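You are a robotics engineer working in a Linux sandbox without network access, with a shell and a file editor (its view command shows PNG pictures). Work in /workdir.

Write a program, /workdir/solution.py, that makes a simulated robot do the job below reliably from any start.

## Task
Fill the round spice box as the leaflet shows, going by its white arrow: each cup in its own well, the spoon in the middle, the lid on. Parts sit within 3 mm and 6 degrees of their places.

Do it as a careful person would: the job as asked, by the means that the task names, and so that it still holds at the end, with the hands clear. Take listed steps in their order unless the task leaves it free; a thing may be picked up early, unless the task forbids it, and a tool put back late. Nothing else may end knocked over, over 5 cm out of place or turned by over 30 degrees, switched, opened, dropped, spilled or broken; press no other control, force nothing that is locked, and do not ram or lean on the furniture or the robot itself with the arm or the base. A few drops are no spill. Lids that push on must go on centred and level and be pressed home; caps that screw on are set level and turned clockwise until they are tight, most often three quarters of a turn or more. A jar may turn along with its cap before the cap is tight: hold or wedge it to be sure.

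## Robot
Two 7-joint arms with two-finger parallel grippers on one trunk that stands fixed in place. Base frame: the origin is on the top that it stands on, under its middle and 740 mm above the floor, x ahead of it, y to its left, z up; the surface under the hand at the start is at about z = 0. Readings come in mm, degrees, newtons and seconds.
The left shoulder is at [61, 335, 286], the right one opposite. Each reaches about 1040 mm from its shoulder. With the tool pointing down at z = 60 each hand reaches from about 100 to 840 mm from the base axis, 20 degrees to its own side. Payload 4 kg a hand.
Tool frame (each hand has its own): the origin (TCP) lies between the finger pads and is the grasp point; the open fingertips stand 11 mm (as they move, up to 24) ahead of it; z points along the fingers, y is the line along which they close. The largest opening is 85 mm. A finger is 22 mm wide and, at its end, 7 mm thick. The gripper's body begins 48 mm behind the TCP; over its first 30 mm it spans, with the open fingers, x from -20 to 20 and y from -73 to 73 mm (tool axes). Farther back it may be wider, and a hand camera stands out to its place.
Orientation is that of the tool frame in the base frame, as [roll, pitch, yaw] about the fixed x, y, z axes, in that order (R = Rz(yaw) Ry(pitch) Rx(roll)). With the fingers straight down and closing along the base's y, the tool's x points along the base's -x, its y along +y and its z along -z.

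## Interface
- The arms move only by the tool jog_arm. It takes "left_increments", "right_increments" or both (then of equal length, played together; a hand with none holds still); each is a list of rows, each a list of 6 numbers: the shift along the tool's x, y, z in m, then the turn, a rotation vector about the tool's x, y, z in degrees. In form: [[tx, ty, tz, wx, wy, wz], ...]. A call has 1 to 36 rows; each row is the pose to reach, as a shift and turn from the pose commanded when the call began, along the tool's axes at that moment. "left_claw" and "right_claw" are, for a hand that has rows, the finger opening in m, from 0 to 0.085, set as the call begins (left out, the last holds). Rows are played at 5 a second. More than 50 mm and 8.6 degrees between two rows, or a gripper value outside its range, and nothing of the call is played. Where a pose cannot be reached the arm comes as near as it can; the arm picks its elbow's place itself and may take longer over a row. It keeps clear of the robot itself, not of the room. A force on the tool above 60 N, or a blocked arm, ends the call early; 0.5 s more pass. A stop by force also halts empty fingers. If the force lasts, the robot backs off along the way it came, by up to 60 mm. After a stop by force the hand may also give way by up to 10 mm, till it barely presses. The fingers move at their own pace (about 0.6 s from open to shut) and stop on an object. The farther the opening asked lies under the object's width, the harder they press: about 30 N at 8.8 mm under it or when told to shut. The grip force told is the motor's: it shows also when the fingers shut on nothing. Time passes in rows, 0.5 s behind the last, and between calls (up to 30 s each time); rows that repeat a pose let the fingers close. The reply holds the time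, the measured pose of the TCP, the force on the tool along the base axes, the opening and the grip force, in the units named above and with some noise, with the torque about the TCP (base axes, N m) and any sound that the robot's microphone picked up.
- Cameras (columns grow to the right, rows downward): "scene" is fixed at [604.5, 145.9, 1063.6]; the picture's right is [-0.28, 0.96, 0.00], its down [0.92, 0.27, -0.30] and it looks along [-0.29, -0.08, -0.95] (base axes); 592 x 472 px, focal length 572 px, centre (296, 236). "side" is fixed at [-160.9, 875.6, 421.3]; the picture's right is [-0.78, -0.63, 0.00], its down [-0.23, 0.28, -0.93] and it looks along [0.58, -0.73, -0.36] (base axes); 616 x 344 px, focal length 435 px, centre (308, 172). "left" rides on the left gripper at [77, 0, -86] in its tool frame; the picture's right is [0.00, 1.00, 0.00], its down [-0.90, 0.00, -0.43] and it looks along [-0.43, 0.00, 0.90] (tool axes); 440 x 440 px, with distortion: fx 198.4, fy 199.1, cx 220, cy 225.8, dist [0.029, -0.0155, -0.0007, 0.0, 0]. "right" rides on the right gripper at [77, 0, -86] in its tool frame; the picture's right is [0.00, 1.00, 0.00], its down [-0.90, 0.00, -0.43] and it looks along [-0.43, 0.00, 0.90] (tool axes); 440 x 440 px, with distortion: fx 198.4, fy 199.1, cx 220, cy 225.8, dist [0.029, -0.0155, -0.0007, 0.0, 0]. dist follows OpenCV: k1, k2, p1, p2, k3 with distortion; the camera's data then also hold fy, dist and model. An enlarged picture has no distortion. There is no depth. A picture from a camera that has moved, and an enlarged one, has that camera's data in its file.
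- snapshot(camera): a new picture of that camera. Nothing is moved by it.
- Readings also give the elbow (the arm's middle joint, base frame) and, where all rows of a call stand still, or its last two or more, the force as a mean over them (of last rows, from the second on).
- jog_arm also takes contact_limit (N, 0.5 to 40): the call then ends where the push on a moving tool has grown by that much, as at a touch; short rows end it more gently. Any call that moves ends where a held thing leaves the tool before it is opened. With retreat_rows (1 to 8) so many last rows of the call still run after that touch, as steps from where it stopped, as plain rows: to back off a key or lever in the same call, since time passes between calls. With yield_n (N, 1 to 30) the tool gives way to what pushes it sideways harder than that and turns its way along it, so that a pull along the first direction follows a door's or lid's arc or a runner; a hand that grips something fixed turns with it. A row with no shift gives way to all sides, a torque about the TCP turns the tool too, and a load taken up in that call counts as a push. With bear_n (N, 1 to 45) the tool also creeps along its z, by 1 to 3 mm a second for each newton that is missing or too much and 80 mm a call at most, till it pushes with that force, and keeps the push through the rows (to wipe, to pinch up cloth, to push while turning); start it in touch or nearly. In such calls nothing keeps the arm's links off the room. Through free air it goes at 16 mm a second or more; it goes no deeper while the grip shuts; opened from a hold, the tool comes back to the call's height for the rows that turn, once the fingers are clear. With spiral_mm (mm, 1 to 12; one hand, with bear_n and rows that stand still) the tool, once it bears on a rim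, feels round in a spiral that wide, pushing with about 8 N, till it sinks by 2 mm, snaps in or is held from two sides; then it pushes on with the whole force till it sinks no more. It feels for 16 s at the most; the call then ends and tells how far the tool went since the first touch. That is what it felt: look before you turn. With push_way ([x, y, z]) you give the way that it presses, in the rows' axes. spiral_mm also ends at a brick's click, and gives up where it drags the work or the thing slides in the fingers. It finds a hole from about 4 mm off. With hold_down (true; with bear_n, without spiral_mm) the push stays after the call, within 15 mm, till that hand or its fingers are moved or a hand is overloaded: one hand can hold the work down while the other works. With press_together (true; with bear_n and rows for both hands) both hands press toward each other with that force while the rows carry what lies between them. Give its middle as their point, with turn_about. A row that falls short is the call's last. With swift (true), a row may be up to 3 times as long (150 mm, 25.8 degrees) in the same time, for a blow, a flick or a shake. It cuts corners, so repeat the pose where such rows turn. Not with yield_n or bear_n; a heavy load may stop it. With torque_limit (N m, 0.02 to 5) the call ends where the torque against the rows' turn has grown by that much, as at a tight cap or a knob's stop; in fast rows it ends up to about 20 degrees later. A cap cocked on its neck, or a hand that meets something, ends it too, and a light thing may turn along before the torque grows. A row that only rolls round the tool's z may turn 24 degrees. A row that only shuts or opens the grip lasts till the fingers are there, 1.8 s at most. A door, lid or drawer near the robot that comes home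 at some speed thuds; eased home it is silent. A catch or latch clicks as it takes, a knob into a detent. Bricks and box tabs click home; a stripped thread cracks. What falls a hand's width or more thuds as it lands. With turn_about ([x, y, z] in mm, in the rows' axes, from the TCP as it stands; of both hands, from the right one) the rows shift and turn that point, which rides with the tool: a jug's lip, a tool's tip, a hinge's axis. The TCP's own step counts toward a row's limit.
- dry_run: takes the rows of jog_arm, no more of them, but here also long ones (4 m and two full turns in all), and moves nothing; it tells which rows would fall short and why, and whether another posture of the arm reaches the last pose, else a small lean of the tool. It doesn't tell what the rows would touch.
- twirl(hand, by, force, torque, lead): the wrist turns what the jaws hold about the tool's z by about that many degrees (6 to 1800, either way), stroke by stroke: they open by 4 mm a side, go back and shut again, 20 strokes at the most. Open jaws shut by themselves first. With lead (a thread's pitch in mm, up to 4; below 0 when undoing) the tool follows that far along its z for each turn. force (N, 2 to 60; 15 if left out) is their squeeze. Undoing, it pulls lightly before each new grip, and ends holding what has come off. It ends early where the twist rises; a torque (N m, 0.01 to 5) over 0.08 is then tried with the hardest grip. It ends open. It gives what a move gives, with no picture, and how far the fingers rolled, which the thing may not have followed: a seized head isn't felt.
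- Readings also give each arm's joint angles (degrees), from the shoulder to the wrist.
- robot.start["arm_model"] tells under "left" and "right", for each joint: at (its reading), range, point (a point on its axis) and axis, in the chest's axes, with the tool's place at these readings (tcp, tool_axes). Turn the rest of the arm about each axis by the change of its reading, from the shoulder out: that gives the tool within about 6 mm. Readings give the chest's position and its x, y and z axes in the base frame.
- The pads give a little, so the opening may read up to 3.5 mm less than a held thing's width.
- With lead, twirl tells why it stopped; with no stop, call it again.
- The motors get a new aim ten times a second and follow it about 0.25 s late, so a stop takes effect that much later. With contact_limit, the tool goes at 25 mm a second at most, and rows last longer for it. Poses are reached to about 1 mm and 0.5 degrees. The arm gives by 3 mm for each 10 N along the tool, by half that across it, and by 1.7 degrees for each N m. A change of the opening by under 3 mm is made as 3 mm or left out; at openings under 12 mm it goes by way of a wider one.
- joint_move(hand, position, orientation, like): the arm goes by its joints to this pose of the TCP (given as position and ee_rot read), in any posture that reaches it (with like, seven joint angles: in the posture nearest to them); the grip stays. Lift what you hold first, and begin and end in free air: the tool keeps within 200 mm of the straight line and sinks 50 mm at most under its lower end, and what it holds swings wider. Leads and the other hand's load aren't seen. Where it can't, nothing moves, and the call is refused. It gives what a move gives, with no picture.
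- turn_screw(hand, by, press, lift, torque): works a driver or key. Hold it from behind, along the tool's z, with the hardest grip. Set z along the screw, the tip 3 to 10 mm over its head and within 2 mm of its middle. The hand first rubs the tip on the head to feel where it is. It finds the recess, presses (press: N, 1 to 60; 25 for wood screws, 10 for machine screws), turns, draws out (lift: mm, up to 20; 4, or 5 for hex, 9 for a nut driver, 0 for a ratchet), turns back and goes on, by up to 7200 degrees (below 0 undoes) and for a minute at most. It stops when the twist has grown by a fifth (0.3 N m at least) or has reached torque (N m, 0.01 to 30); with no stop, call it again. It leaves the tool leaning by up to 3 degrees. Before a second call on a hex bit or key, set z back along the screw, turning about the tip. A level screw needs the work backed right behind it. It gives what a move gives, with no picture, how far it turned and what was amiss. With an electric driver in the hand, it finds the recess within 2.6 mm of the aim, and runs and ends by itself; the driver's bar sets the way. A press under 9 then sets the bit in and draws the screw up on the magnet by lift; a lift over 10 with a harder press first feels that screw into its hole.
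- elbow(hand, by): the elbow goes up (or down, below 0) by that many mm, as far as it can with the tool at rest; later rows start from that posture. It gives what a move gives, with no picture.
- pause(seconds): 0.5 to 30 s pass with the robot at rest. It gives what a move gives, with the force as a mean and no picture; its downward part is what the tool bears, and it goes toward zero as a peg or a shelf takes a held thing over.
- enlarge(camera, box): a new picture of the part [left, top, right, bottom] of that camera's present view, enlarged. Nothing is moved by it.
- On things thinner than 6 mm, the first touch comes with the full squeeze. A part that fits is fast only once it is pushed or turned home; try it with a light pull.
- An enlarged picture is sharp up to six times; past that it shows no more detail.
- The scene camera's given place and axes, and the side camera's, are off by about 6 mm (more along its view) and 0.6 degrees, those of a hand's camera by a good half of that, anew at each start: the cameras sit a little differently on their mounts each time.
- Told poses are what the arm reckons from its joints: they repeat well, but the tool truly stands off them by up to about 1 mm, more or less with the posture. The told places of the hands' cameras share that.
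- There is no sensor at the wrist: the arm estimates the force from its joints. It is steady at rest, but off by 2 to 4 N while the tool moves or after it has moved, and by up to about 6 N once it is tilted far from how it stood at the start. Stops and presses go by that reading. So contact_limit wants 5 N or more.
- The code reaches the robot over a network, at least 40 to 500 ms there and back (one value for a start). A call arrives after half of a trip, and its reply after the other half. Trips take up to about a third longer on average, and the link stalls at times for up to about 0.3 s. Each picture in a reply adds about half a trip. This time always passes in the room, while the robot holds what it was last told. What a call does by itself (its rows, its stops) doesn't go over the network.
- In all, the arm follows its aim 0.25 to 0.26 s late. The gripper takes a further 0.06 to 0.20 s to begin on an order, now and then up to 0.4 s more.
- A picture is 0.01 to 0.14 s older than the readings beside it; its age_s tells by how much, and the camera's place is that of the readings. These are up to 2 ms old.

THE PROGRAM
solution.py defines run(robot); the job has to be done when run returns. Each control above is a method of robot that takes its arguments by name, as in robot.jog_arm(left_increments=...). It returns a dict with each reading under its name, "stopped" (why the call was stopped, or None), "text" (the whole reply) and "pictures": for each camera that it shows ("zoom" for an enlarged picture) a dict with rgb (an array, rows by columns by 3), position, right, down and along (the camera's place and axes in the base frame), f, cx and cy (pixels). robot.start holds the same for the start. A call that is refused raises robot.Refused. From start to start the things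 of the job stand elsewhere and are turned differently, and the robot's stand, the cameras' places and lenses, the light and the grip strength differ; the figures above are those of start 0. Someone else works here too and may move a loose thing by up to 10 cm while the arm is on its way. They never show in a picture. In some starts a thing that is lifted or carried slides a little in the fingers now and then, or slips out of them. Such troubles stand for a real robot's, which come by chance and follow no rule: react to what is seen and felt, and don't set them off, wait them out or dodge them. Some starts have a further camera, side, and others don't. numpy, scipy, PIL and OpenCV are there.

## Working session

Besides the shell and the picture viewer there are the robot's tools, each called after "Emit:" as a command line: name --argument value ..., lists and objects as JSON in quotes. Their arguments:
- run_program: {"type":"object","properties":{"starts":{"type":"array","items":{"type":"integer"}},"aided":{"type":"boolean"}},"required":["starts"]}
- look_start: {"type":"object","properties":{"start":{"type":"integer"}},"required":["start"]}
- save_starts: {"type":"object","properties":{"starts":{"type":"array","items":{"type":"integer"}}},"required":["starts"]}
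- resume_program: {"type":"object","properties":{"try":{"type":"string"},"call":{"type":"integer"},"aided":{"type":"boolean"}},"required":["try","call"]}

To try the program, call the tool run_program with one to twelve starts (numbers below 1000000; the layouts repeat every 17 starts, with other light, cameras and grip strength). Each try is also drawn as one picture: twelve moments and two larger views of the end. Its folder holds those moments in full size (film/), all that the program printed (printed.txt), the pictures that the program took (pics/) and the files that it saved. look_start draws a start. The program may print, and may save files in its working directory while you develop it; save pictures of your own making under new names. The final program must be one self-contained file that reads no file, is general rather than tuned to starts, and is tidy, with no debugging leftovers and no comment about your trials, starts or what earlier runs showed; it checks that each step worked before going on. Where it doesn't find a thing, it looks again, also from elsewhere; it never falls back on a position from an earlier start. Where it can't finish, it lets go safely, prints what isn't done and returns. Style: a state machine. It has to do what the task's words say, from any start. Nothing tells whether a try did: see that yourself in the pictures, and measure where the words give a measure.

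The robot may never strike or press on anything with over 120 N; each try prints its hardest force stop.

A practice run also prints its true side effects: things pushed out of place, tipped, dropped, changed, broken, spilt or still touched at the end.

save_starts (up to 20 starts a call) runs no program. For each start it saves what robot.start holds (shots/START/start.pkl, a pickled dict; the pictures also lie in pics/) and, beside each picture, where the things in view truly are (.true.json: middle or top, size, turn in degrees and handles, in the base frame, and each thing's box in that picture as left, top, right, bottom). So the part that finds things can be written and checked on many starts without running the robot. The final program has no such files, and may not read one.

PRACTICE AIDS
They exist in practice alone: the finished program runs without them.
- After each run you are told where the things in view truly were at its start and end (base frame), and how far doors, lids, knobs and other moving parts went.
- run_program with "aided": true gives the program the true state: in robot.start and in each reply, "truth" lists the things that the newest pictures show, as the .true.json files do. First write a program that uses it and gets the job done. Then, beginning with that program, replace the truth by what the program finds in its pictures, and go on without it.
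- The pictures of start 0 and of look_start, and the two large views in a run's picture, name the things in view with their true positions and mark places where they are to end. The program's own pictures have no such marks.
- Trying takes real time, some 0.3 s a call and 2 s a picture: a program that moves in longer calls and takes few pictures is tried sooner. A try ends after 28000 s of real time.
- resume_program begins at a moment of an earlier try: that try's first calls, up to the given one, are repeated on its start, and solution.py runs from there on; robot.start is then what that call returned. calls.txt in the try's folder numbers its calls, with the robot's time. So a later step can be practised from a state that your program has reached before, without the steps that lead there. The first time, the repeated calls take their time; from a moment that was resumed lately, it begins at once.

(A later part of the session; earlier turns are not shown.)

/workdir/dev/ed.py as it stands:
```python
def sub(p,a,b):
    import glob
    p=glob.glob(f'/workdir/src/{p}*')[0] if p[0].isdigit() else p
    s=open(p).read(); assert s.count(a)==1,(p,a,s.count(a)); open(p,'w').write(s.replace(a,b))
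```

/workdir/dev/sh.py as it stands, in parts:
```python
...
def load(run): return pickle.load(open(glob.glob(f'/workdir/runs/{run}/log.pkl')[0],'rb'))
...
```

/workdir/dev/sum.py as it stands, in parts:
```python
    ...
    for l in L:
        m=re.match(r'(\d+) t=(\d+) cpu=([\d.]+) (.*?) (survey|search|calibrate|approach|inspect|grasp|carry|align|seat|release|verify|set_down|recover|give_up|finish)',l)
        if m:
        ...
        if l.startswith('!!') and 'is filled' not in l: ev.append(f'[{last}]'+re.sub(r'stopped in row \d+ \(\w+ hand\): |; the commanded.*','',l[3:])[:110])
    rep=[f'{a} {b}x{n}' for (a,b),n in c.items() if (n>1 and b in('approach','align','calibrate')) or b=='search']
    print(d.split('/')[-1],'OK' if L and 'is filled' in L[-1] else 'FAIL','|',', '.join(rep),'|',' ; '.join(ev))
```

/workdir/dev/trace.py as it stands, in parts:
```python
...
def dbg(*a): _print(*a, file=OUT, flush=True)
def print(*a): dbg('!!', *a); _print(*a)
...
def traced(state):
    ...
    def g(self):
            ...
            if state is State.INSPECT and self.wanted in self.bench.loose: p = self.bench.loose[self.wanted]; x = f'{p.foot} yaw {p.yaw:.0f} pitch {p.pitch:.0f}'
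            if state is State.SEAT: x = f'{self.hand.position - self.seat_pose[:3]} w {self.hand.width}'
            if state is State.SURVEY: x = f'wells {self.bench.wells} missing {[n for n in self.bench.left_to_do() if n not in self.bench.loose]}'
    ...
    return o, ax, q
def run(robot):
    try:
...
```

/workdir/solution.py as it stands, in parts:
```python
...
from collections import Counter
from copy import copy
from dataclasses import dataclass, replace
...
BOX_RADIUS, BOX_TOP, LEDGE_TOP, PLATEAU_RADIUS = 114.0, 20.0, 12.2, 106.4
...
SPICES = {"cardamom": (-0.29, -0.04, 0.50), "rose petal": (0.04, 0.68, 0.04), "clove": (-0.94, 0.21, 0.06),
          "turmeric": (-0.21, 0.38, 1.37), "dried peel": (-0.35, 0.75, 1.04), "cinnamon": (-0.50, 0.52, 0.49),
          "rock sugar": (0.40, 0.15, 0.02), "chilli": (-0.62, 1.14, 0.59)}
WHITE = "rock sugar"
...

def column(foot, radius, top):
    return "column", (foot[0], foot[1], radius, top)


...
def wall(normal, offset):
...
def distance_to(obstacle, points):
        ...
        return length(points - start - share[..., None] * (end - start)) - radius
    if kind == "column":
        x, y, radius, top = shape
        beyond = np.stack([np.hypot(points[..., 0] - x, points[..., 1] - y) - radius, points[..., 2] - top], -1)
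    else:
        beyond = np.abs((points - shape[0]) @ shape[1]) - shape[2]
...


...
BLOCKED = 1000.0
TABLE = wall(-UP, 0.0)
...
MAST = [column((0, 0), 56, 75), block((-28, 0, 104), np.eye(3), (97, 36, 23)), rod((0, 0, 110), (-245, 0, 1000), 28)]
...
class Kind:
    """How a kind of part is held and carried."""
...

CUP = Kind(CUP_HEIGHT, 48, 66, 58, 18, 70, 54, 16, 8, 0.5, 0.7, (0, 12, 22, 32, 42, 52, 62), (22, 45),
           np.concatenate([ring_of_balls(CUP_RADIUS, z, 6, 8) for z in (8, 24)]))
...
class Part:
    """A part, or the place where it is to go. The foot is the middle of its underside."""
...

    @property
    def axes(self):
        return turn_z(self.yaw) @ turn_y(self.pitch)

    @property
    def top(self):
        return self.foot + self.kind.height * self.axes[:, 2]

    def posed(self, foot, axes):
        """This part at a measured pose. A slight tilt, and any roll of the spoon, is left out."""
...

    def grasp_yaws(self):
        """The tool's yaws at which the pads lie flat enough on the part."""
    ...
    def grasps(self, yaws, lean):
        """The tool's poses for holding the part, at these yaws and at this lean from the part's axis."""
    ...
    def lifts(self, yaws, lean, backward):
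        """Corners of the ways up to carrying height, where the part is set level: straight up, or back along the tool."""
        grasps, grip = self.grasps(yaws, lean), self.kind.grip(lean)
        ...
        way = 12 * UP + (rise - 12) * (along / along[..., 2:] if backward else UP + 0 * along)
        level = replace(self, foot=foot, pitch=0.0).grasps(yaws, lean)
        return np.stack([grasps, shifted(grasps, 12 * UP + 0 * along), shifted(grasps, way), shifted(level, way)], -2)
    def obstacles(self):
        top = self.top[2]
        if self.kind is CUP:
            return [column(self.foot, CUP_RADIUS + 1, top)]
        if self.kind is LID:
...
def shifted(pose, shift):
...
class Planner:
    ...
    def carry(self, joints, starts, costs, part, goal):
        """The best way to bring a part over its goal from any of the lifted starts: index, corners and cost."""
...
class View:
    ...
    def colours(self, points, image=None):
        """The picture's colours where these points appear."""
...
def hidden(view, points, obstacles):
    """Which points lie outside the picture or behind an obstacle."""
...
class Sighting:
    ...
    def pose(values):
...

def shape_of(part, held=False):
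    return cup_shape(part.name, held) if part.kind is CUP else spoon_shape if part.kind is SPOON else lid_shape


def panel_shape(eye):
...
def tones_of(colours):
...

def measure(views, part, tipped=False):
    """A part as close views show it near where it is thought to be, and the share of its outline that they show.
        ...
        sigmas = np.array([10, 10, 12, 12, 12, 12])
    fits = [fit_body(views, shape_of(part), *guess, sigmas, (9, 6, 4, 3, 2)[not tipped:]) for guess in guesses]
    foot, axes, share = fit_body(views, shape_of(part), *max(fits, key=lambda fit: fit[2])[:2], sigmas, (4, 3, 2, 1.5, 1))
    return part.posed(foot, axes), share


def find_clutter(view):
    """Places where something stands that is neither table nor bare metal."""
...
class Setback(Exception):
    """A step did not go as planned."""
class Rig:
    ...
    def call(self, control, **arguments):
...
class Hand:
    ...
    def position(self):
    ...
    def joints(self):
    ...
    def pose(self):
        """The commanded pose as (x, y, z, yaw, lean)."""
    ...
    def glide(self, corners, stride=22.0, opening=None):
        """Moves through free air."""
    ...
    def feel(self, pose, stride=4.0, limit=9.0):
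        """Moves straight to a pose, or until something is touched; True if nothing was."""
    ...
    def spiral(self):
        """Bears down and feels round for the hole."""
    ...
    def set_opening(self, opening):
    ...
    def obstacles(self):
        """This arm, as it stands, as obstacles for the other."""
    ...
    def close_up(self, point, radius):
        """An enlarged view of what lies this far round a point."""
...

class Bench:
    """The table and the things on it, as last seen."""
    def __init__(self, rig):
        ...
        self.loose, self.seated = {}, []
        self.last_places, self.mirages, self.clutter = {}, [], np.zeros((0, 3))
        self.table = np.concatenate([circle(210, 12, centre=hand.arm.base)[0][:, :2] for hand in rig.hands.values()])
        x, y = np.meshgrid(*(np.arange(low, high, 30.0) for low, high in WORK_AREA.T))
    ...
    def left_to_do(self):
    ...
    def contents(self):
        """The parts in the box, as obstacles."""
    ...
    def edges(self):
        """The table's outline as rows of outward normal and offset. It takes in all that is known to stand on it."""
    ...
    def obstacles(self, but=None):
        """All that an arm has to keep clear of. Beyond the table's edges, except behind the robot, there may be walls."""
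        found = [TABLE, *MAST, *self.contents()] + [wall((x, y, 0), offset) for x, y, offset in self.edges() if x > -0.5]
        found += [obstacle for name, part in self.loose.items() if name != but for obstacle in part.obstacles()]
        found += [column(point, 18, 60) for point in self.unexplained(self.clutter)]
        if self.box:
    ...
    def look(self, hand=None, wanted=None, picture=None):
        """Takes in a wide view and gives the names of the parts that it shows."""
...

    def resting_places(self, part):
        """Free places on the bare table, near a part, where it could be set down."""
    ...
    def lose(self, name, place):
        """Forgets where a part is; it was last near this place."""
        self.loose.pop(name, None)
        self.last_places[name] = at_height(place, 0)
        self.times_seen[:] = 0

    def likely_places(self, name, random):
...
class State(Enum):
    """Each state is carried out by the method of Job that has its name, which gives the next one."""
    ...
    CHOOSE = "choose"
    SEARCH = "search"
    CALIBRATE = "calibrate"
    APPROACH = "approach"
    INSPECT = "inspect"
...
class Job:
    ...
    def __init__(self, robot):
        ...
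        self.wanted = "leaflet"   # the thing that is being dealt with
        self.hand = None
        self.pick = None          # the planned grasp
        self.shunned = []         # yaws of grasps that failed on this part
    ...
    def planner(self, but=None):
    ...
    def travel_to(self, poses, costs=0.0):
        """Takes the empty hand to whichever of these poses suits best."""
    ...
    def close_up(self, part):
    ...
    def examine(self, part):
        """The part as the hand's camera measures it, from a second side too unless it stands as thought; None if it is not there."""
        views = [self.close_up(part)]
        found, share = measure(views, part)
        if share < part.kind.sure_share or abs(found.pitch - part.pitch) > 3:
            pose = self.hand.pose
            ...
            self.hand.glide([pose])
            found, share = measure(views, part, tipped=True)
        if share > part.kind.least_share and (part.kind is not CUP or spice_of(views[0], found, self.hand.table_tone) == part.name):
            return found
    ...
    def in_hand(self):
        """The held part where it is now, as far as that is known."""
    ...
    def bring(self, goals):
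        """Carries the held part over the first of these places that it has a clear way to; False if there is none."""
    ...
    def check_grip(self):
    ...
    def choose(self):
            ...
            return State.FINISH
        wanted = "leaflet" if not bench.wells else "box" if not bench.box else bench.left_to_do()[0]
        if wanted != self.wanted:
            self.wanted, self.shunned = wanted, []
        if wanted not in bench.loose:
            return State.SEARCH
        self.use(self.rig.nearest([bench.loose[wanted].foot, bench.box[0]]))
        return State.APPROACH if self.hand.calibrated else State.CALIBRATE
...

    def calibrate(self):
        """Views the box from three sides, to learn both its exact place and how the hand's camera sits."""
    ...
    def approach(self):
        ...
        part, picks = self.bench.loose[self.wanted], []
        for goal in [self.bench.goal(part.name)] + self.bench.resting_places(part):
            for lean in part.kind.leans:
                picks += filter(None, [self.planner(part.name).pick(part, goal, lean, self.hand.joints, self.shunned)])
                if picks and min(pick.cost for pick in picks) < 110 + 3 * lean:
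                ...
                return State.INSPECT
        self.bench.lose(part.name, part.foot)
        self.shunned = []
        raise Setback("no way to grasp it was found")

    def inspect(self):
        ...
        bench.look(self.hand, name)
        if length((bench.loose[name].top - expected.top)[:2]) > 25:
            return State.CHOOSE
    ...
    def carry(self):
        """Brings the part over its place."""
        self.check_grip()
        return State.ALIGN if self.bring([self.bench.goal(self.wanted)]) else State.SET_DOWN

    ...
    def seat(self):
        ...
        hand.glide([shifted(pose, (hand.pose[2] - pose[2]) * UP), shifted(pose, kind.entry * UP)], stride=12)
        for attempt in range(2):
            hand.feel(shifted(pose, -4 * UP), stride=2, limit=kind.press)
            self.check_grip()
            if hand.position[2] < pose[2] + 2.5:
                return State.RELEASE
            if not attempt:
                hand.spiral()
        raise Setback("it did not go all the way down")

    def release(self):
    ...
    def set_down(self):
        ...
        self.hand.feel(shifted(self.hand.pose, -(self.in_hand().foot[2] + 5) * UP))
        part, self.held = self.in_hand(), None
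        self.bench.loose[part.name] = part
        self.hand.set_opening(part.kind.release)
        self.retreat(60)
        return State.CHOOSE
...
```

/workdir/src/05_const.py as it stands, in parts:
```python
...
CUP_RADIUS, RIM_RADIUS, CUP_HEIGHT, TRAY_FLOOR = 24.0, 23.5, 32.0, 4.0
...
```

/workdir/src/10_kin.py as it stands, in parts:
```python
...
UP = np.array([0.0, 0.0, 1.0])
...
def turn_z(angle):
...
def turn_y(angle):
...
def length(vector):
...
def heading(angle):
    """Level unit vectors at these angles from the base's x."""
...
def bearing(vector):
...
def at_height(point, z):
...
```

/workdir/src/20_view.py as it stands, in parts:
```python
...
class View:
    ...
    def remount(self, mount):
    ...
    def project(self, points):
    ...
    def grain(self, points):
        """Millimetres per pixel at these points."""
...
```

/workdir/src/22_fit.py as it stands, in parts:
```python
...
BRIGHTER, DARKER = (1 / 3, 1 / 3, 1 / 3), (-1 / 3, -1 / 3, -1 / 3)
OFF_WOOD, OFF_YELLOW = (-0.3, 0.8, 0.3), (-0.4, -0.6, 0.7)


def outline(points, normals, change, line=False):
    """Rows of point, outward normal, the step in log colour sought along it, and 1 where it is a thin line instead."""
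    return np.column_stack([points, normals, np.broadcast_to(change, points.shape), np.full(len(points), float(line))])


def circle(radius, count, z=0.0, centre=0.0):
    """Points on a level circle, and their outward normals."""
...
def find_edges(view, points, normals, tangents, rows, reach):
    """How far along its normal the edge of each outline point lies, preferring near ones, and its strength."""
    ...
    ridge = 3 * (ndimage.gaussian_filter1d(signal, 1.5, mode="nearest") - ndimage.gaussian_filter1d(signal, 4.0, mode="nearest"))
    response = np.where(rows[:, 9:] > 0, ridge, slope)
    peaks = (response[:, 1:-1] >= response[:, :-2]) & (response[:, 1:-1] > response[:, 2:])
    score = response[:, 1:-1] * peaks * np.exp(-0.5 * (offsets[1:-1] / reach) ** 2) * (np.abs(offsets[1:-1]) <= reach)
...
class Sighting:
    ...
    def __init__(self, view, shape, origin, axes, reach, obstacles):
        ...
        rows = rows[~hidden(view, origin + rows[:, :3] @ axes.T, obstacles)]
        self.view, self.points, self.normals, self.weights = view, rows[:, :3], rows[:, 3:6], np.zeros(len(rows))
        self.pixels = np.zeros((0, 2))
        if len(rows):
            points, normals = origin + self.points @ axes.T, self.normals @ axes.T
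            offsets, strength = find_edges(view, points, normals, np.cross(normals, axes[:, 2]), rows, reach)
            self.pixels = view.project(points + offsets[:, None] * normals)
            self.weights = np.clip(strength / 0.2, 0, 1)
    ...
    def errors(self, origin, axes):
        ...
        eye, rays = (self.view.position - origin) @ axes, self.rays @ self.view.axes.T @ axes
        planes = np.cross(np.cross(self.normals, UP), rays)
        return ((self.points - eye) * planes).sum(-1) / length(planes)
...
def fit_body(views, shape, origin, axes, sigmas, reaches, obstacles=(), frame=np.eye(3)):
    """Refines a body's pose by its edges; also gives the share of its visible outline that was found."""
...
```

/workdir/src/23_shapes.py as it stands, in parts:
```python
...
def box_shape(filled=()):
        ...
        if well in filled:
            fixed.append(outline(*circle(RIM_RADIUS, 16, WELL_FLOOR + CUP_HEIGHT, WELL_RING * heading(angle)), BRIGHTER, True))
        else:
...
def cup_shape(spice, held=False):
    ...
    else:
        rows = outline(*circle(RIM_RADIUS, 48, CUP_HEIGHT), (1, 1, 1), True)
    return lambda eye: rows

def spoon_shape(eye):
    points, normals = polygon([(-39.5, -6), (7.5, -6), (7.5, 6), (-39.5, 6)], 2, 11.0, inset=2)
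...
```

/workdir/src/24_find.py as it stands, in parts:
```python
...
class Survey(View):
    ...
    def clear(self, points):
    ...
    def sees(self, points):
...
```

View /workdir/pics/m.png

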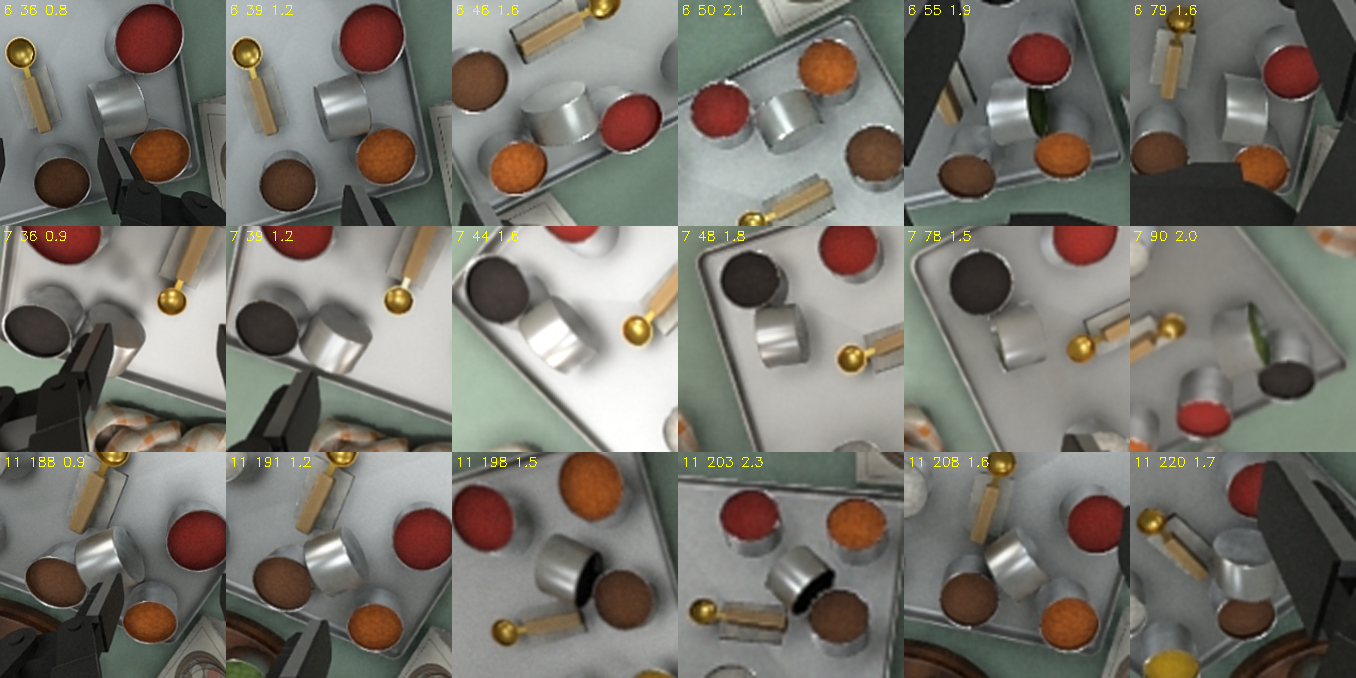

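```bash
cd /workdir; export OMP_NUM_THREADS=1; cp -r src src_v1; python - <<'E'
exec(open('dev/ed.py').read())
sub('22','''def outline(points, normals, change, line=False):
    """Rows of point, outward normal, the step in log colour sought along it, and 1 where it is a thin line instead."""
    return np.column_stack([points, normals, np.broadcast_to(change, points.shape), np.full(len(points), float(line))])
''','''def outline(points, normals, change, sort=STEP, tangents=None):
    """Rows of point, outward normal, the change in log colour sought along it, the sort of edge, and its tangent."""
    tangents = np.cross(normals, UP) if tangents is None else tangents
    return np.column_stack([points, normals, np.broadcast_to(change, points.shape), np.full(len(points), sort), tangents])
''')
sub('22','''OFF_WOOD, OFF_YELLOW = (-0.3, 0.8, 0.3), (-0.4, -0.6, 0.7)
''','''OFF_WOOD, OFF_YELLOW = (-0.3, 0.8, 0.3), (-0.4, -0.6, 0.7)
STEP, LINE, EITHER_STEP = range(3)
''')
sub('22','''    response = np.where(rows[:, 9:] > 0, ridge, slope)
''','''    response = np.choose(rows[:, 9:10].astype(int), [slope, ridge, np.abs(slope)])
''')
sub('22','''        self.view, self.points, self.normals, self.weights = view, rows[:, :3], rows[:, 3:6], np.zeros(len(rows))
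''','''        self.view, self.points, self.tangents, self.weights = view, rows[:, :3], rows[:, 10:], np.zeros(len(rows))
''')
sub('22','''            points, normals = origin + self.points @ axes.T, self.normals @ axes.T
            offsets, strength = find_edges(view, points, normals, np.cross(normals, axes[:, 2]), rows, reach)
''','''            points, normals = origin + self.points @ axes.T, rows[:, 3:6] @ axes.T
            offsets, strength = find_edges(view, points, normals, self.tangents @ axes.T, rows, reach)
''')
sub('22','''np.cross(np.cross(self.normals, UP), rays)''','''np.cross(self.tangents, rays)''')
sub('23','''BRIGHTER, True))''','''BRIGHTER, LINE))''')
sub('23','''(1, 1, 1), True)''','''(1, 1, 1), LINE)''')
sub('23','''def spoon_shape(eye):''','''def cup_edges(eye, count):
    """Points and tangents of a cup's two ends and two flanks, and which of them an eye, or each of many, sees."""
    eye, normals = eye[..., None, :], circle(1, count)[1]
    middle = bearing(eye)
    half = np.degrees(np.arccos(np.minimum(CUP_RADIUS / length(eye[..., :2]), 1)))
    heights = np.linspace(3, CUP_HEIGHT - 3, count // 3)[:, None] * UP
    pieces = [(CUP_RADIUS * normals + z * UP, np.cross(normals, UP), facing | ((eye * normals).sum(-1) > CUP_RADIUS))
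              for z, facing in ((0.0, eye[..., 2] < 0), (CUP_HEIGHT, eye[..., 2] > CUP_HEIGHT))]
    pieces += [(CUP_RADIUS * heading(middle + side * half) + heights, UP + 0 * heights, (half > 0) + 0 * heights[:, 0] > 0) for side in (-1, 1)]
    points, tangents, seen = zip(*pieces)
    points = [np.broadcast_to(piece, each.shape + (3,)) for piece, each in zip(points, seen)]
    return np.concatenate(points, -2), np.concatenate(tangents), np.concatenate(seen, -1)


def bare_cup_shape(eye):
    """A cup from any side. Its steel may be lighter or darker than what lies behind it."""
    points, tangents, seen = cup_edges(eye, 36)
    normals = np.cross(tangents, points - eye)
    return outline(points, normals / length(normals)[:, None], (0.5, 0.5, 0.5), EITHER_STEP, tangents)[seen]


def spoon_shape(eye):''')
E
cat > dev/fallen.py <<'E'
def edge_maps(view, tolerance):
    """For eight directions in the picture, how clearly an edge runs that way within some pixels of each pixel."""
    light = cv2.GaussianBlur(np.log(view.image.mean(-1) + 12), (0, 0), max(tolerance / 4, 0.7))
    slopes = np.stack(np.gradient(light)[::-1], -1) * max(tolerance / 4, 0.7)
    maps = []
    for along in heading(np.arange(8) * 22.5)[:, :2]:
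        clarity = np.abs(slopes @ (along[1], -along[0])) - 1.5 * np.abs(slopes @ along)
        across = cv2.dilate(np.float32(np.clip(clarity / 0.04, 0, 1)), np.ones((int(tolerance) | 1,) * 2, np.uint8))
        maps.append(cv2.GaussianBlur(across, (0, 0), tolerance / 3))
    return np.array(maps)


def fallen_scores(views, places, floors):
    yaws = np.arange(0.0, 180.0, 15.0)
    middles = np.concatenate([at_height(places, floor + CUP_RADIUS) for floor in floors])
    total, count = np.zeros((2, len(views), len(yaws), len(middles)))
    for v, view in enumerate(views):
        maps = edge_maps(view, 3.0 / float(np.median(view.grain(middles)).clip(0.3, 3)))
        for k, yaw in enumerate(yaws):
            axes = turn_z(yaw) @ turn_y(90)
            feet = middles - CUP_HEIGHT / 2 * axes[:, 2]
            points, tangents, seen = cup_edges((view.position - feet) @ axes, 12)
            points = feet[:, None] + points @ axes.T
            pixels = view.project(points)
            way = np.round(bearing(view.project(points + tangents @ axes.T) - pixels) / 22.5).astype(int) % 8
            seen &= ((pixels > 0) & (pixels < view.size - 1)).all(-1)
            u, w = np.moveaxis(np.clip(pixels, 0, view.size - 1).astype(int), -1, 0)
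            seen &= view.open[w, u] > 0.5
            total[v, k], count[v, k] = (maps[way, w, u] * seen).sum(1), seen.sum(1)
    return middles, yaws, total, count
E
cat > dev/tfall.py <<'E'
exec(open('dev/sh.py').read().split("if __name__")[0]); exec(open('dev/fallen.py').read())
import time
class Fake:
    Refused=Exception
    def __init__(s,st): s.start=st
def surveys(log,a,b):
    rig=Rig(Fake(log[0][2])); out=[]
    for i,(k,ar,r) in enumerate(log):
        if k=='note': st=ar
        elif k!='start':
            if 'left_position' in r: rig.readings=r
            if a<=i<=b and k=='snapshot' and ar['camera']!='scene':
                h=rig.hands[ar['camera']]; h.camera.remount(st[3]['mounts'][h.name])
                if np.any(st[3]['mounts'][h.name]): out.append((i,rig.survey(h,r['pictures'][h.name]),r.get('truth')))
    return out
for s,a,b in ((6,39,111),(7,39,106),(11,191,259)):
    log=load(f'014_start{s}'); V=surveys(log,a,b)
    c=np.array([t for t in V[0][2] if t.get('tilt',0)>60][0]['centre'])
    V=[v for i,v,T in V if v.clear(c) and v.grain(c)<2.4]
    x,y=np.meshgrid(*[np.arange(-150,150,4.0)]*2); P=np.column_stack([x.ravel(),y.ravel(),0*x.ravel()]); P=P[length(P)<150]+c+(11,17,0)
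    for n in (2,3,len(V)):
        t=time.time(); M,Y,tot,cnt=fallen_scores(V[:n],P,(2,))
        sc=tot.sum(0)/np.maximum(cnt.sum(0),15*n); best=sc.max(0); res=[]
        for _ in range(8):
            j=best.argmax(); yaw=Y[sc[:,j].argmax()]; ax=turn_z(yaw)@turn_y(90)
            f,ax2,sh=fit_body(V[:n],bare_cup_shape,M[j]-16*ax[:,2],ax,np.array([4,4,3,.5,.5,8]),(5,4,3,2))
            res.append(f'{best[j]:.2f}/{sh:.2f}:{length(f+16*ax2[:,2]-c):.0f}'); best[length(M-M[j])<12]=0
        print(s,n,f'{time.time()-t:.1f}s',res)
E
python dev/tfall.py
```

```text
6 2 1.7s ['0.65/0.58:2', '0.52/0.41:145', '0.52/0.40:123', '0.52/0.40:51', '0.49/0.34:60', '0.49/0.31:114', '0.49/0.41:71', '0.47/0.34:63']
6 3 1.4s ['0.65/0.58:2', '0.52/0.41:145', '0.52/0.40:123', '0.52/0.40:51', '0.49/0.34:60', '0.49/0.31:114', '0.49/0.41:71', '0.47/0.34:63']
6 2 1.5s ['0.65/0.58:2', '0.52/0.41:145', '0.52/0.40:123', '0.52/0.40:51', '0.49/0.34:60', '0.49/0.31:114', '0.49/0.41:71', '0.47/0.34:63']
7 2 1.5s ['0.62/0.67:1', '0.58/0.37:49', '0.55/0.30:85', '0.54/0.32:152', '0.53/0.47:46', '0.52/0.38:134', '0.52/0.29:115', '0.52/0.38:134']
7 3 2.2s ['0.59/0.59:1', '0.57/0.30:158', '0.56/0.27:49', '0.55/0.37:144', '0.55/0.32:124', '0.54/0.29:153', '0.52/0.36:135', '0.52/0.29:130']
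7 4 2.6s ['0.56/0.55:1', '0.50/0.32:144', '0.50/0.30:156', '0.49/0.29:49', '0.47/0.29:129', '0.47/0.26:89', '0.46/0.29:133', '0.45/0.33:154']
11 2 1.3s ['0.56/0.65:3', '0.55/0.44:45', '0.53/0.45:72', '0.52/0.44:68', '0.51/0.45:61', '0.51/0.34:65', '0.51/0.36:116', '0.50/0.40:111']
11 3 1.6s ['0.54/0.44:68', '0.52/0.41:7', '0.51/0.45:61', '0.47/0.41:79', '0.47/0.38:146', '0.47/0.44:73', '0.46/0.42:45', '0.45/0.41:128']
11 5 2.8s ['0.53/0.65:1', '0.49/0.30:70', '0.47/0.33:73', '0.44/0.36:45', '0.44/0.41:146', '0.44/0.30:112', '0.43/0.32:59', '0.43/0.36:110']
```

```bash
cd /workdir; export OMP_NUM_THREADS=1; python - <<'E'
exec(open('dev/ed.py').read())
# parts
sub('13','''CUP = Kind(CUP_HEIGHT, 48, 66, 58, 18, 70, 54, 16, 8, 0.5, 0.7, (0, 12, 22, 32, 42, 52, 62), (22, 45),''',
'''MOST_LEAN = 62  # of the tool, when it sets a part down
CUP = Kind(CUP_HEIGHT, 48, 66, 58, 18, 70, 54, 16, 8, 0.5, 0.7, (0, 12, 22, 32, 42, 52, 62, 76, 90), (22, 45),''')
sub('13','''    def posed(self, foot, axes):''','''    @property
    def middle(self):
        return (self.foot + self.top) / 2

    @property
    def toppled(self):
        return self.pitch > 55

    def posed(self, foot, axes):''')
sub('13','''where the part is set level: straight up, or back along the tool."""''','''where the part is set level, or nearly: straight up, or back along the tool."""''')
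sub('13','''        level = replace(self, foot=foot, pitch=0.0).grasps(yaws, lean)''','''        level = replace(self, foot=foot, pitch=0.0).grasps(yaws, min(lean, MOST_LEAN))''')
sub('13','''        if self.kind is CUP:
            return [column(self.foot, CUP_RADIUS + 1, top)]''','''        if self.kind is CUP:
            return [drum(self.middle, self.axes[:, 2], CUP_RADIUS + 1, CUP_HEIGHT)]''')
sub('12','''def column(foot, radius, top):
    return "column", (foot[0], foot[1], radius, top)
''','''def drum(centre, axis, radius, height):
    return "drum", (centre, axis, radius, height)


def column(foot, radius, top):
    return drum(at_height(np.resize(foot, 3), 0.0), UP, radius, 2 * top)
''')
sub('12','''    if kind == "column":
        x, y, radius, top = shape
        beyond = np.stack([np.hypot(points[..., 0] - x, points[..., 1] - y) - radius, points[..., 2] - top], -1)
''','''    if kind == "drum":
        centre, axis, radius, height = shape
        along = (points - centre) @ axis
        beyond = np.stack([length(points - centre - along[..., None] * axis) - radius, np.abs(along) - height / 2], -1)
''')
sub('23','''def shape_of(part, held=False):
''','''def shape_of(part, held=False):
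    if part.toppled:
        return bare_cup_shape
''')
sub('24','''def find_clutter(view):''','''def edge_maps(view, tolerance):
    """For eight directions in the picture, how clearly an edge runs that way within some pixels of each pixel."""
    blur = max(tolerance / 4, 0.7)
    slopes = blur * np.stack(np.gradient(cv2.GaussianBlur(np.log(view.image.mean(-1) + 12), (0, 0), blur))[::-1], -1)
    maps = []
    for x, y, _ in heading(np.arange(8) * 22.5):
        clarity = np.float32(np.clip((np.abs(slopes @ (y, -x)) - 1.5 * np.abs(slopes @ (x, y))) / 0.04, 0, 1))
        maps.append(cv2.GaussianBlur(cv2.dilate(clarity, np.ones((int(tolerance) | 1,) * 2, np.uint8)), (0, 0), tolerance / 3))
    return np.array(maps)


def find_toppled_cup(views, spice, middles, obstacles):
    """A cup on its side with its middle near one of these points, by its edges in several views, and the share of them found."""
    yaws = np.arange(0.0, 180.0, 15.0)
    found, sought = np.zeros((2, len(yaws), len(middles)))
    for view in views:
        maps = edge_maps(view, 3.0 / np.median(view.grain(middles)))
        for k, axes in enumerate(turn_z(yaws) @ turn_y(90)):
            feet = middles - CUP_HEIGHT / 2 * axes[:, 2]
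            points, tangents, seen = cup_edges((view.position - feet) @ axes, 12)
            points = feet[:, None] + points @ axes.T
            pixels = view.project(points)
            ways = np.round(bearing(view.project(points + tangents @ axes.T) - pixels) / 22.5).astype(int) % 8
            seen &= ((pixels > 0) & (pixels < view.size)).all(-1)
            columns, rows = np.moveaxis(np.clip(pixels, 0, view.size - 1).astype(int), -1, 0)
            found[k] += (maps[ways, rows, columns] * seen).sum(1)
            sought[k] += seen.sum(1)
    scores, fits = found / np.maximum(sought, 15 * len(views)), []
    for _ in range(8):
        k, index = np.unravel_index(scores.argmax(), scores.shape)
        scores[:, length(middles - middles[index]) < 12] = 0
        part = Part(spice, CUP, middles[index] - CUP_HEIGHT / 2 * heading(yaws[k]), yaws[k], 90.0)
        foot, axes, share = fit_body(views, bare_cup_shape, part.foot, part.axes, np.array([5, 5, 5, 8, 8, 8]), (6, 5, 4, 3, 2, 1.5), obstacles)
        fits.append((part.posed(foot, axes), share))
    return max(fits, key=lambda fit: fit[1])


def openness(views, part, table_tone, obstacles):
    """How much the top end of a cup looks like its spice (toward 1) or like bare steel (toward -1); 0 if it is not seen."""
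    face = part.top + np.concatenate([circle(radius, 12)[0] for radius in (6, 12, 17)]) @ part.axes.T
    tones = [tones_of(view.colours(face[~hidden(view, face, obstacles)])) for view in views
             if (view.position - part.top) @ part.axes[:, 2] > 0.2 * length(view.position - part.top) and not hidden(view, face, obstacles).all()]
    if not tones:
        return 0.0
    tones = np.concatenate(tones) - table_tone
    spice, steel = np.array(SPICES[part.name]) - (0.4, 0, 0), np.array((-0.1, 0.1, -0.03))
    way = (spice - steel) * (0.15, 1, 1)
    return float(np.clip(np.median(2 * (tones - steel) @ way / ((spice - steel) @ way) - 1), -1, 1))


def find_clutter(view):''')
sub('13','''    def grasp_yaws(self):''','''    def reversed(self):
        """This part, end for end."""
        return replace(self, foot=self.top, yaw=self.yaw + 180, pitch=180 - self.pitch)

    def grasp_yaws(self):''')
sub('50','''    def resting_places(self, part):''','''    def neighbours(self, name):
        """All other parts, as obstacles."""
        return self.contents() + [obstacle for other, part in self.loose.items() if other != name for obstacle in part.obstacles()]

    def note_toppled_cup(self, name, views, table_tone):
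        """Seeks a cup on its side, at the places near its last one where there is room and support for it."""
        steps = np.arange(-SCAN_RADIUS, SCAN_RADIUS, 4.0)
        offsets = np.array([(x, y, floor + CUP_RADIUS) for x in steps for y in steps for floor in (2, 18, 34) if np.hypot(x, y) < SCAN_RADIUS])
        middles, others = self.last_places[name] + offsets, self.neighbours(name)
        room = np.min([distance_to(obstacle, middles) for obstacle in (TABLE, column(self.box[0], BOX_RADIUS, BOX_TOP), *others)], 0)
        part, share = find_toppled_cup(views, name, middles[(room > 13) & (room < 29)], others)
        if share > 0.5:
            self.loose[name] = max(part, part.reversed(), key=lambda part: openness(views, part, table_tone, others))

    def resting_places(self, part):''')
sub('50','''class Bench:''','''SCAN_RADIUS = 140.0


class Bench:''')
sub('50','''        found = [TABLE, *MAST, *self.contents()] + [wall((x, y, 0), offset) for x, y, offset in self.edges() if x > -0.5]
        found += [obstacle for name, part in self.loose.items() if name != but for obstacle in part.obstacles()]
''','''        found = [TABLE, *MAST, *self.neighbours(but)] + [wall((x, y, 0), offset) for x, y, offset in self.edges() if x > -0.5]
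''')
sub('60','''    SEARCH = "search"
''','''    SEARCH = "search"
    SCAN = "scan"
''')
sub('60','''        if wanted not in bench.loose:
            return State.SEARCH
''','''        if wanted not in bench.loose:
            return State.SCAN if wanted in bench.unscanned else State.SEARCH
''')
sub('50','''        self.last_places, self.mirages, self.clutter = {}, [], np.zeros((0, 3))
''','''        self.last_places, self.unscanned = {}, set()  # of the parts that were lost
        self.mirages, self.clutter = [], np.zeros((0, 3))
''')
sub('50','''        self.last_places[name] = at_height(place, 0)
''','''        self.last_places[name] = at_height(place, 0)
        self.unscanned.add(name)
''')
sub('60','''    def calibrate(self):''','''    def scan(self):
        """Looks from four sides at the place where a part was lost."""
        bench, hand, name, views = self.bench, self.hand, self.wanted, []
        place = bench.last_places[name]
        bench.unscanned.remove(name)
        for side in (135, 45, -45, -135):
            yaws = bearing(place - hand.arm.base) + side + np.array([0, -20, 20])
            poses = np.array([(*(place + out * heading(yaw) + z * UP), yaw, lean) for yaw in yaws
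                              for out, z, lean in ((35, 150, -15), (50, 150, 0), (0, 190, 0))])
            with suppress(Setback):
                self.travel_to(poses, 15.0 * (np.arange(len(poses)) % 3))
            hand.set_opening(85)
            if name in bench.look(hand, name):
                return State.CHOOSE
            views.append(hand.close_up(place + CUP_RADIUS * UP, SCAN_RADIUS + 20))
        if name in SPICES:
            bench.note_toppled_cup(name, views, hand.table_tone)
        return State.CHOOSE

    def calibrate(self):''')
sub('00','''from copy import copy''','''from contextlib import suppress
from copy import copy''')
# making room
sub('60','''        wanted = "leaflet" if not bench.wells else "box" if not bench.box else bench.left_to_do()[0]
''','''        wanted = "leaflet" if not bench.wells else "box" if not bench.box else self.in_the_way or bench.left_to_do()[0]
''')
sub('60','''        self.hand = None
        self.pick = None ''','''        self.in_the_way = None    # a part that has to be set aside first
        self.hand = None
        self.pick = None ''')
sub('60','''        for goal in [self.bench.goal(part.name)] + self.bench.resting_places(part):
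            for lean in part.kind.leans:
''','''        straight_in = not part.toppled and not self.in_the_way
        for goal in [self.bench.goal(part.name)] * straight_in + self.bench.resting_places(part):
            for lean in (lean for lean in part.kind.leans if lean <= max(MOST_LEAN, part.pitch + 5)):
''')
sub('60','''        self.bench.lose(part.name, part.foot)
        self.shunned = []
        raise Setback("no way to grasp it was found")
''','''        self.shunned, self.in_the_way = [], self.bench.nearest_neighbour(part) if not self.in_the_way else None
        if self.in_the_way:
            return State.CHOOSE
        self.bench.lose(part.name, part.foot)
        raise Setback("no way to grasp it was found")
''')
sub('50','''    def note_toppled_cup(self''','''    def nearest_neighbour(self, part):
        """The name of the loose part that stands closest beside this one, if there is one."""
        sides = part.middle + np.outer((-36, 36), part.axes[:, 1]) if part.pitch else part.middle[None]
        gaps = {name: min(distance_to(obstacle, sides).min() for obstacle in other.obstacles())
                for name, other in self.loose.items() if other is not part}
        return min((name for name in gaps if gaps[name] < 70), key=gaps.get, default=None)

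    def note_toppled_cup(self''')
sub('60','''        return State.ALIGN if self.bring([self.bench.goal(self.wanted)]) else State.SET_DOWN''',
'''        straight_in = not self.held.toppled and not self.in_the_way
        return State.ALIGN if straight_in and self.bring([self.bench.goal(self.wanted)]) else State.SET_DOWN''')
sub('60','''        part, self.held = self.in_hand(), None
        self.bench.loose[part.name] = part
        self.hand.set_opening(part.kind.release)
''','''        part, self.held, self.in_the_way = self.in_hand(), None, None
        self.bench.loose[part.name] = replace(part, foot=at_height(part.foot, 0), pitch=0.0) if part.pitch else part
        self.hand.set_opening(part.kind.release)
''')
sub('60','''        views = [self.close_up(part)]
        found, share = measure(views, part)
        if share < part.kind.sure_share or abs(found.pitch - part.pitch) > 3:''','''        views, others = [self.close_up(part)], self.bench.neighbours(part.name) if part.toppled else []
        found, share = measure(views, part, others)
        if share < part.kind.sure_share or abs(found.pitch - part.pitch) > 3 or part.toppled:''')
sub('60','''            found, share = measure(views, part, tipped=True)
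''','''            found, share = measure(views, part, others, tipped=not part.toppled)
        if part.toppled:
            return None if share < 0.4 else found if openness(views, found, self.hand.table_tone, others) > 0 else found.reversed()
''')
sub('24','''def measure(views, part, tipped=False):''','''def measure(views, part, obstacles, tipped=False):''')
sub('24','''(9, 6, 4, 3, 2)[not tipped:]) for guess''','''(9, 6, 4, 3, 2)[not tipped:], obstacles) for guess''')
sub('24','''sigmas, (4, 3, 2, 1.5, 1))
    return part.posed''','''sigmas, (4, 3, 2, 1.5, 1), obstacles)
    return part.posed''')
sub('60','''        if length((bench.loose[name].top - expected.top)[:2]) > 25:''','''        if length((bench.loose[name].top - expected.top)[:2]) > 25:''')
# seat: measure again before feeling round
sub('60','''        for attempt in range(2):
            hand.feel(shifted(pose, -4 * UP), stride=2, limit=kind.press)
            self.check_grip()
            if hand.position[2] < pose[2] + 2.5:
                return State.RELEASE
            if not attempt:
                hand.spiral()
        raise Setback("it did not go all the way down")
''','''        hand.feel(shifted(pose, -4 * UP), stride=2, limit=kind.press)
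        if hand.position[2] > pose[2] + 2.5 and self.visits[self.wanted, State.SEAT] > 2:
            hand.spiral()
        self.check_grip()
        if hand.position[2] > pose[2] + 2.5:
            raise Setback("it did not go all the way down")
        return State.RELEASE
''')
E
grep -n "column((0, 0)\|column(point\|column(" src/*.py | cut -c1-140
cat > dev/inj_topple.py <<'E'

def inject():
    """Drops every cup once, half over the edge of another thing."""
    rng = np.random.default_rng(); done = set(); bring = Job.bring
    def dropping(self, goals):
        if self.wanted in done or self.wanted not in SPICES or self.in_the_way or len(done) >= LIMIT: return bring(self, goals)
        part = self.in_hand(); b = self.bench
        cups = [p.foot for p in b.loose.values() if p.kind is CUP] + [b.goal(n).foot for n in b.seated]
        if self.wanted != WHITE and rng.random() < SKIP: return bring(self, goals)
        done.add(self.wanted)
        for _ in range(10):
            spot = cups[rng.integers(len(cups))] + rng.uniform(27, 40) * heading(rng.uniform(0, 360))
            _, corners, cost = self.planner().carry(self.hand.joints[None], self.hand.pose[None], np.zeros(1), part, Part(part.name, CUP, at_height(spot, 50)))
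            if cost < BLOCKED: break
        else: return bring(self, goals)
        self.hand.glide(corners[1:]); self.hand.set_opening(self.held.kind.release)
        r = self.rig.call('snapshot', camera='scene'); r2 = self.rig.call('snapshot', camera=self.hand.name)
        t = [t for t in r.get('truth', []) + r2.get('truth', []) if t['name'] == self.wanted + ' cup'][-1:]
        raise Setback(f'DROP at {np.round(spot[:2])} ' + ' '.join(f"{t['centre']} tilt {t.get('tilt')}" for t in t))
    Job.bring = dropping
LIMIT, SKIP = 8, 0.3
E
python - <<'E'
exec(open('/workdir/dev/ed.py').read())
sub('/workdir/dev/trace.py','''            if state is State.SEAT:''','''            if state is State.SCAN and self.wanted in self.bench.loose: p = self.bench.loose[self.wanted]; x = f'middle {p.middle} yaw {p.yaw:.0f} pitch {p.pitch:.0f}'
            if state is State.SEAT:''')
sub('/workdir/dev/trace.py','''def run(robot):''','''_ftc, _open = find_toppled_cup, openness
def find_toppled_cup(*a):
    p, q = _ftc(*a); dbg(f'      toppled {p.middle} yaw {p.yaw:.0f} pitch {p.pitch:.0f} share {q:.2f}'); return p, q
def openness(v, p, *a):
    q = _open(v, p, *a); dbg(f'      openness yaw {p.yaw:.0f}: {q:.2f}'); return q
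def run(robot):''')
sub('/workdir/dev/sum.py','search|calibrate','search|scan|calibrate')
sub('/workdir/dev/sum.py',"or b=='search'","or b in('search','scan')")
E
cat src/*.py dev/trace.py dev/inj_topple.py > solution.py; python -m pyflakes solution.py 2>/dev/null | head
```

```text
src/12_room.py:47:def column(foot, radius, top):
src/12_room.py:113:MAST = [column((0, 0), 56, 75), block((-28, 0, 104), np.eye(3), (97, 36, 23)), rod((0, 0, 110), (-245, 0, 1000), 28)]
src/13_parts.py:113:            return [column(self.foot, LID_RADIUS + 2, self.foot[2] + LID_SKIRT), column(self.foot, KNOB_RADIUS + 2, top)
src/14_plan.py:35:        return crowding(gaps(self.obstacles + [column(self.arm.base, 54, 230)], balls).min(-2))
src/14_plan.py:47:                              gaps([column(self.arm.base, 54, 230), rod(*self.arm.points[[1, 1]], 70)], outer),
src/40_hand.py:158:        return [column(self.arm.base, 75, 360), rod(shoulder, elbow, 75), rod(elbow, wrist, 72),
src/50_bench.py:62:        found += [column(point, 18, 60) for point in self.unexplained(self.clutter)]
src/50_bench.py:64:            found.append(column(self.box[0], BOX_RADIUS, BOX_TOP - 1))
src/50_bench.py:154:        room = np.min([distance_to(obstacle, middles) for obstacle in (TABLE, column(self.box[0], BOX_RADIUS, BOX_TOP), 
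src/50_bench.py:180:        solid = MAST + [column(hand.arm.base, 60, 230) for hand in self.rig.hands.values()]
src/60_job.py:172:        hand, blocking = self.hand, self.planner().obstacles + [column(self.hand.arm.base, 54, 230)]
```

```bash
cd /workdir; sed -i 's/column((0, 0), 56, 75)/column((0, 0, 0), 56, 75)/; s/at_height(np.resize(foot, 3), 0.0)/at_height(foot, 0.0)/' src/12_room.py; cat src/*.py dev/trace.py dev/inj_topple.py > solution.py
```

```text
(no output)
```

Emit:
run_program --starts '[7,11,2]' --aided true

```text
start 7: the program ran to its end; ended at 231 s after 103 calls; force stops 0; side effects: none; picture: runs/016_start7/film.png
truly, at the start (base frame, mm): spice box middle [374.0, -53.0, 10.0], turned -97.0 degrees; turmeric cup middle [306.0, 140.0, 20.0], turned -90.0 degrees; clove cup middle [470.0, 304.0, 20.0], turned -90.0 degrees; rose petal cup middle [177.0, 357.0, 16.0], turned -173.0 degrees; cardamom cup middle [388.0, 304.0, 20.0], turned -90.0 degrees; chilli cup middle [470.0, 222.0, 20.0], turned -90.0 degrees; rock sugar cup middle [298.0, 270.0, 20.0], turned -150.0 degrees; cinnamon cup middle [404.0, 125.0, 20.0], turned -11.0 degrees; dried peel cup middle [470.0, 140.0, 20.0], turned -90.0 degrees; spice spoon middle [388.0, 222.0, 18.0], turned -90.0 degrees; clear lid middle [386.0, -316.0, 31.0], turned -88.0 degrees; cup tray middle [388.0, 222.0, 7.0], turned -90.0 degrees; napkin middle [315.0, 443.0, 20.0], its own corners [[324.0, 457.0, 1.0], [218.0, 387.0, 3.0], [215.0, 483.0, 8.0], [319.0, 418.0, 54.0]], 19% lying open; spice box leaflet middle [632.0, -29.0, 133.0], turned -90.0 degrees
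truly, at the end (base frame, mm): spice box middle [374.0, -53.0, 10.0], turned -97.0 degrees; turmeric cup middle [306.0, 140.0, 20.0], turned -90.0 degrees; clove cup middle [470.0, 304.0, 20.0], turned -90.0 degrees; rose petal cup middle [177.0, 357.0, 16.0], turned -173.0 degrees; cardamom cup middle [420.0, 177.0, 28.0], turned -51.0 degrees; chilli cup middle [470.0, 222.0, 20.0], turned -90.0 degrees; rock sugar cup middle [298.0, 270.0, 20.0], turned -150.0 degrees; cinnamon cup middle [404.0, 125.0, 20.0], turned -10.0 degrees; dried peel cup middle [570.0, 281.0, 16.0], turned -178.0 degrees; spice spoon middle [388.0, 222.0, 18.0], turned -91.0 degrees; clear lid middle [386.0, -316.0, 31.0], turned -88.0 degrees; napkin middle [315.0, 443.0, 20.0], its own corners [[324.0, 457.0, 1.0], [218.0, 387.0, 3.0], [215.0, 483.0, 8.0], [319.0, 418.0, 54.0]], 19% lying open; cup tray middle [388.0, 222.0, 7.0], turned -90.0 degrees
cardamom: DROP at [443. 193.] [420.0, 177.0, 28.0] tilt 90
spoon: no way to grasp it was found
spoon: no way to grasp it was found
spoon: no way to grasp it was found
spoon: no way to grasp it was found
spoon: no way to grasp it was found
spoon: no way to grasp it was found
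Not done: cardamom, rose petal, clove, turmeric, dried peel, cinnamon, rock sugar, chilli, spoon, lid

start 11: the program ran to its end; ended at 942 s after 389 calls; force stops 0; side effects: none; picture: runs/016_start11/film.png
truly, at the start (base frame, mm): spice box middle [358.0, 58.0, 10.0], turned -86.0 degrees; turmeric cup middle [306.0, 240.0, 20.0], turned -90.0 degrees; clove cup middle [470.0, 404.0, 20.0], turned -90.0 degrees; rose petal cup middle [128.0, 455.0, 16.0], turned 115.0 degrees; cardamom cup middle [388.0, 404.0, 20.0], turned -90.0 degrees; chilli cup middle [470.0, 322.0, 20.0], turned -90.0 degrees; rock sugar cup middle [306.0, 372.0, 20.0], turned 176.0 degrees; cinnamon cup middle [388.0, 240.0, 20.0], turned -90.0 degrees; dried peel cup middle [470.0, 240.0, 20.0], turned -90.0 degrees; spice spoon middle [388.0, 322.0, 18.0], turned -90.0 degrees; clear lid middle [379.0, -212.0, 31.0], turned -81.0 degrees; napkin middle [315.0, 543.0, 20.0], its own corners [[324.0, 557.0, 1.0], [218.0, 487.0, 3.0], [215.0, 583.0, 8.0], [319.0, 518.0, 54.0]], 19% lying open; spice box leaflet middle [621.0, 35.0, 133.0], turned -90.0 degrees; cup tray middle [388.0, 322.0, 7.0], turned -90.0 degrees; letter p tile middle [536.0, 569.0, -159.0], turned -90.0 degrees; letter h tile middle [598.0, 569.0, -159.0], turned -90.0 degrees
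truly, at the end (base frame, mm): spice box middle [358.0, 58.0, 10.0], turned -86.0 degrees; turmeric cup middle [393.0, -11.0, 24.0], turned -82.0 degrees; clove cup middle [432.0, 34.0, 24.0], turned -162.0 degrees; rose petal cup middle [427.0, 94.0, 24.0], turned -38.0 degrees; cardamom cup middle [382.0, 132.0, 24.0], turned 26.0 degrees; chilli cup middle [470.0, 322.0, 20.0], turned -90.0 degrees; rock sugar cup middle [306.0, 372.0, 20.0], turned 176.0 degrees; cinnamon cup middle [471.0, 183.0, 25.0], turned 41.0 degrees; dried peel cup middle [334.0, -16.0, 24.0], turned -140.0 degrees; spice spoon middle [601.0, 370.0, 7.0], turned -71.0 degrees; clear lid middle [379.0, -212.0, 31.0], turned -81.0 degrees; napkin middle [315.0, 543.0, 20.0], its own corners [[324.0, 557.0, 1.0], [218.0, 487.0, 3.0], [215.0, 583.0, 8.0], [319.0, 518.0, 54.0]], 19% lying open; cup tray middle [388.0, 322.0, 7.0], turned -90.0 degrees
cardamom: the fingers met something on their way down
cardamom: DROP at [453. 383.] [421.0, 354.0, 28.0] tilt 90
rose petal: DROP at [444. 348.] [426.0, 378.0, 28.0] tilt 90
cinnamon: DROP at [422. 133.] [471.0, 183.0, 25.0] tilt 153
cinnamon: it is not where it was seen
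cinnamon: it is not where it was seen
Not done: cinnamon, rock sugar, chilli, spoon, lid

start 2: the program ran to its end; ended at 100 s after 37 calls; force stops 0; side effects: none; picture: runs/016_start2/film.png
truly, at the start (base frame, mm): spice box middle [348.0, -49.0, 10.0], turned -96.0 degrees; turmeric cup middle [116.0, 227.0, 16.0], turned 167.0 degrees; clove cup middle [470.0, 304.0, 20.0], turned -90.0 degrees; rose petal cup middle [196.0, 335.0, 16.0], turned -81.0 degrees; cardamom cup middle [399.0, 319.0, 20.0], turned 128.0 degrees; chilli cup middle [470.0, 222.0, 20.0], turned -90.0 degrees; rock sugar cup middle [306.0, 222.0, 20.0], turned -90.0 degrees; cinnamon cup middle [388.0, 140.0, 20.0], turned -90.0 degrees; dried peel cup middle [459.0, 149.0, 20.0], turned 2.0 degrees; spice spoon middle [388.0, 222.0, 18.0], turned -90.0 degrees; clear lid middle [378.0, -313.0, 31.0], turned -95.0 degrees; spice box leaflet middle [625.0, -66.0, 133.0], turned -89.0 degrees; cup tray middle [388.0, 222.0, 7.0], turned -90.0 degrees; napkin middle [315.0, 443.0, 20.0], its own corners [[324.0, 457.0, 1.0], [218.0, 387.0, 3.0], [215.0, 483.0, 8.0], [319.0, 418.0, 54.0]], 19% lying open
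truly, at the end (base frame, mm): spice box middle [348.0, -49.0, 10.0], turned -96.0 degrees; turmeric cup middle [116.0, 227.0, 16.0], turned 167.0 degrees; clove cup middle [470.0, 304.0, 20.0], turned -90.0 degrees; rose petal cup middle [196.0, 335.0, 16.0], turned -81.0 degrees; cardamom cup middle [399.0, 319.0, 20.0], turned 128.0 degrees; chilli cup middle [470.0, 222.0, 20.0], turned -90.0 degrees; rock sugar cup middle [306.0, 222.0, 20.0], turned -90.0 degrees; cinnamon cup middle [388.0, 140.0, 20.0], turned -90.0 degrees; dried peel cup middle [459.0, 149.0, 20.0], turned 2.0 degrees; spice spoon middle [388.0, 222.0, 18.0], turned -90.0 degrees; clear lid middle [378.0, -313.0, 31.0], turned -95.0 degrees; napkin middle [315.0, 443.0, 20.0], its own corners [[324.0, 457.0, 1.0], [218.0, 387.0, 3.0], [215.0, 483.0, 8.0], [319.0, 418.0, 54.0]], 19% lying open; cup tray middle [388.0, 222.0, 7.0], turned -90.0 degrees
Not done: cardamom, rose petal, clove, turmeric, dried peel, cinnamon, rock sugar, chilli, spoon, lid
```

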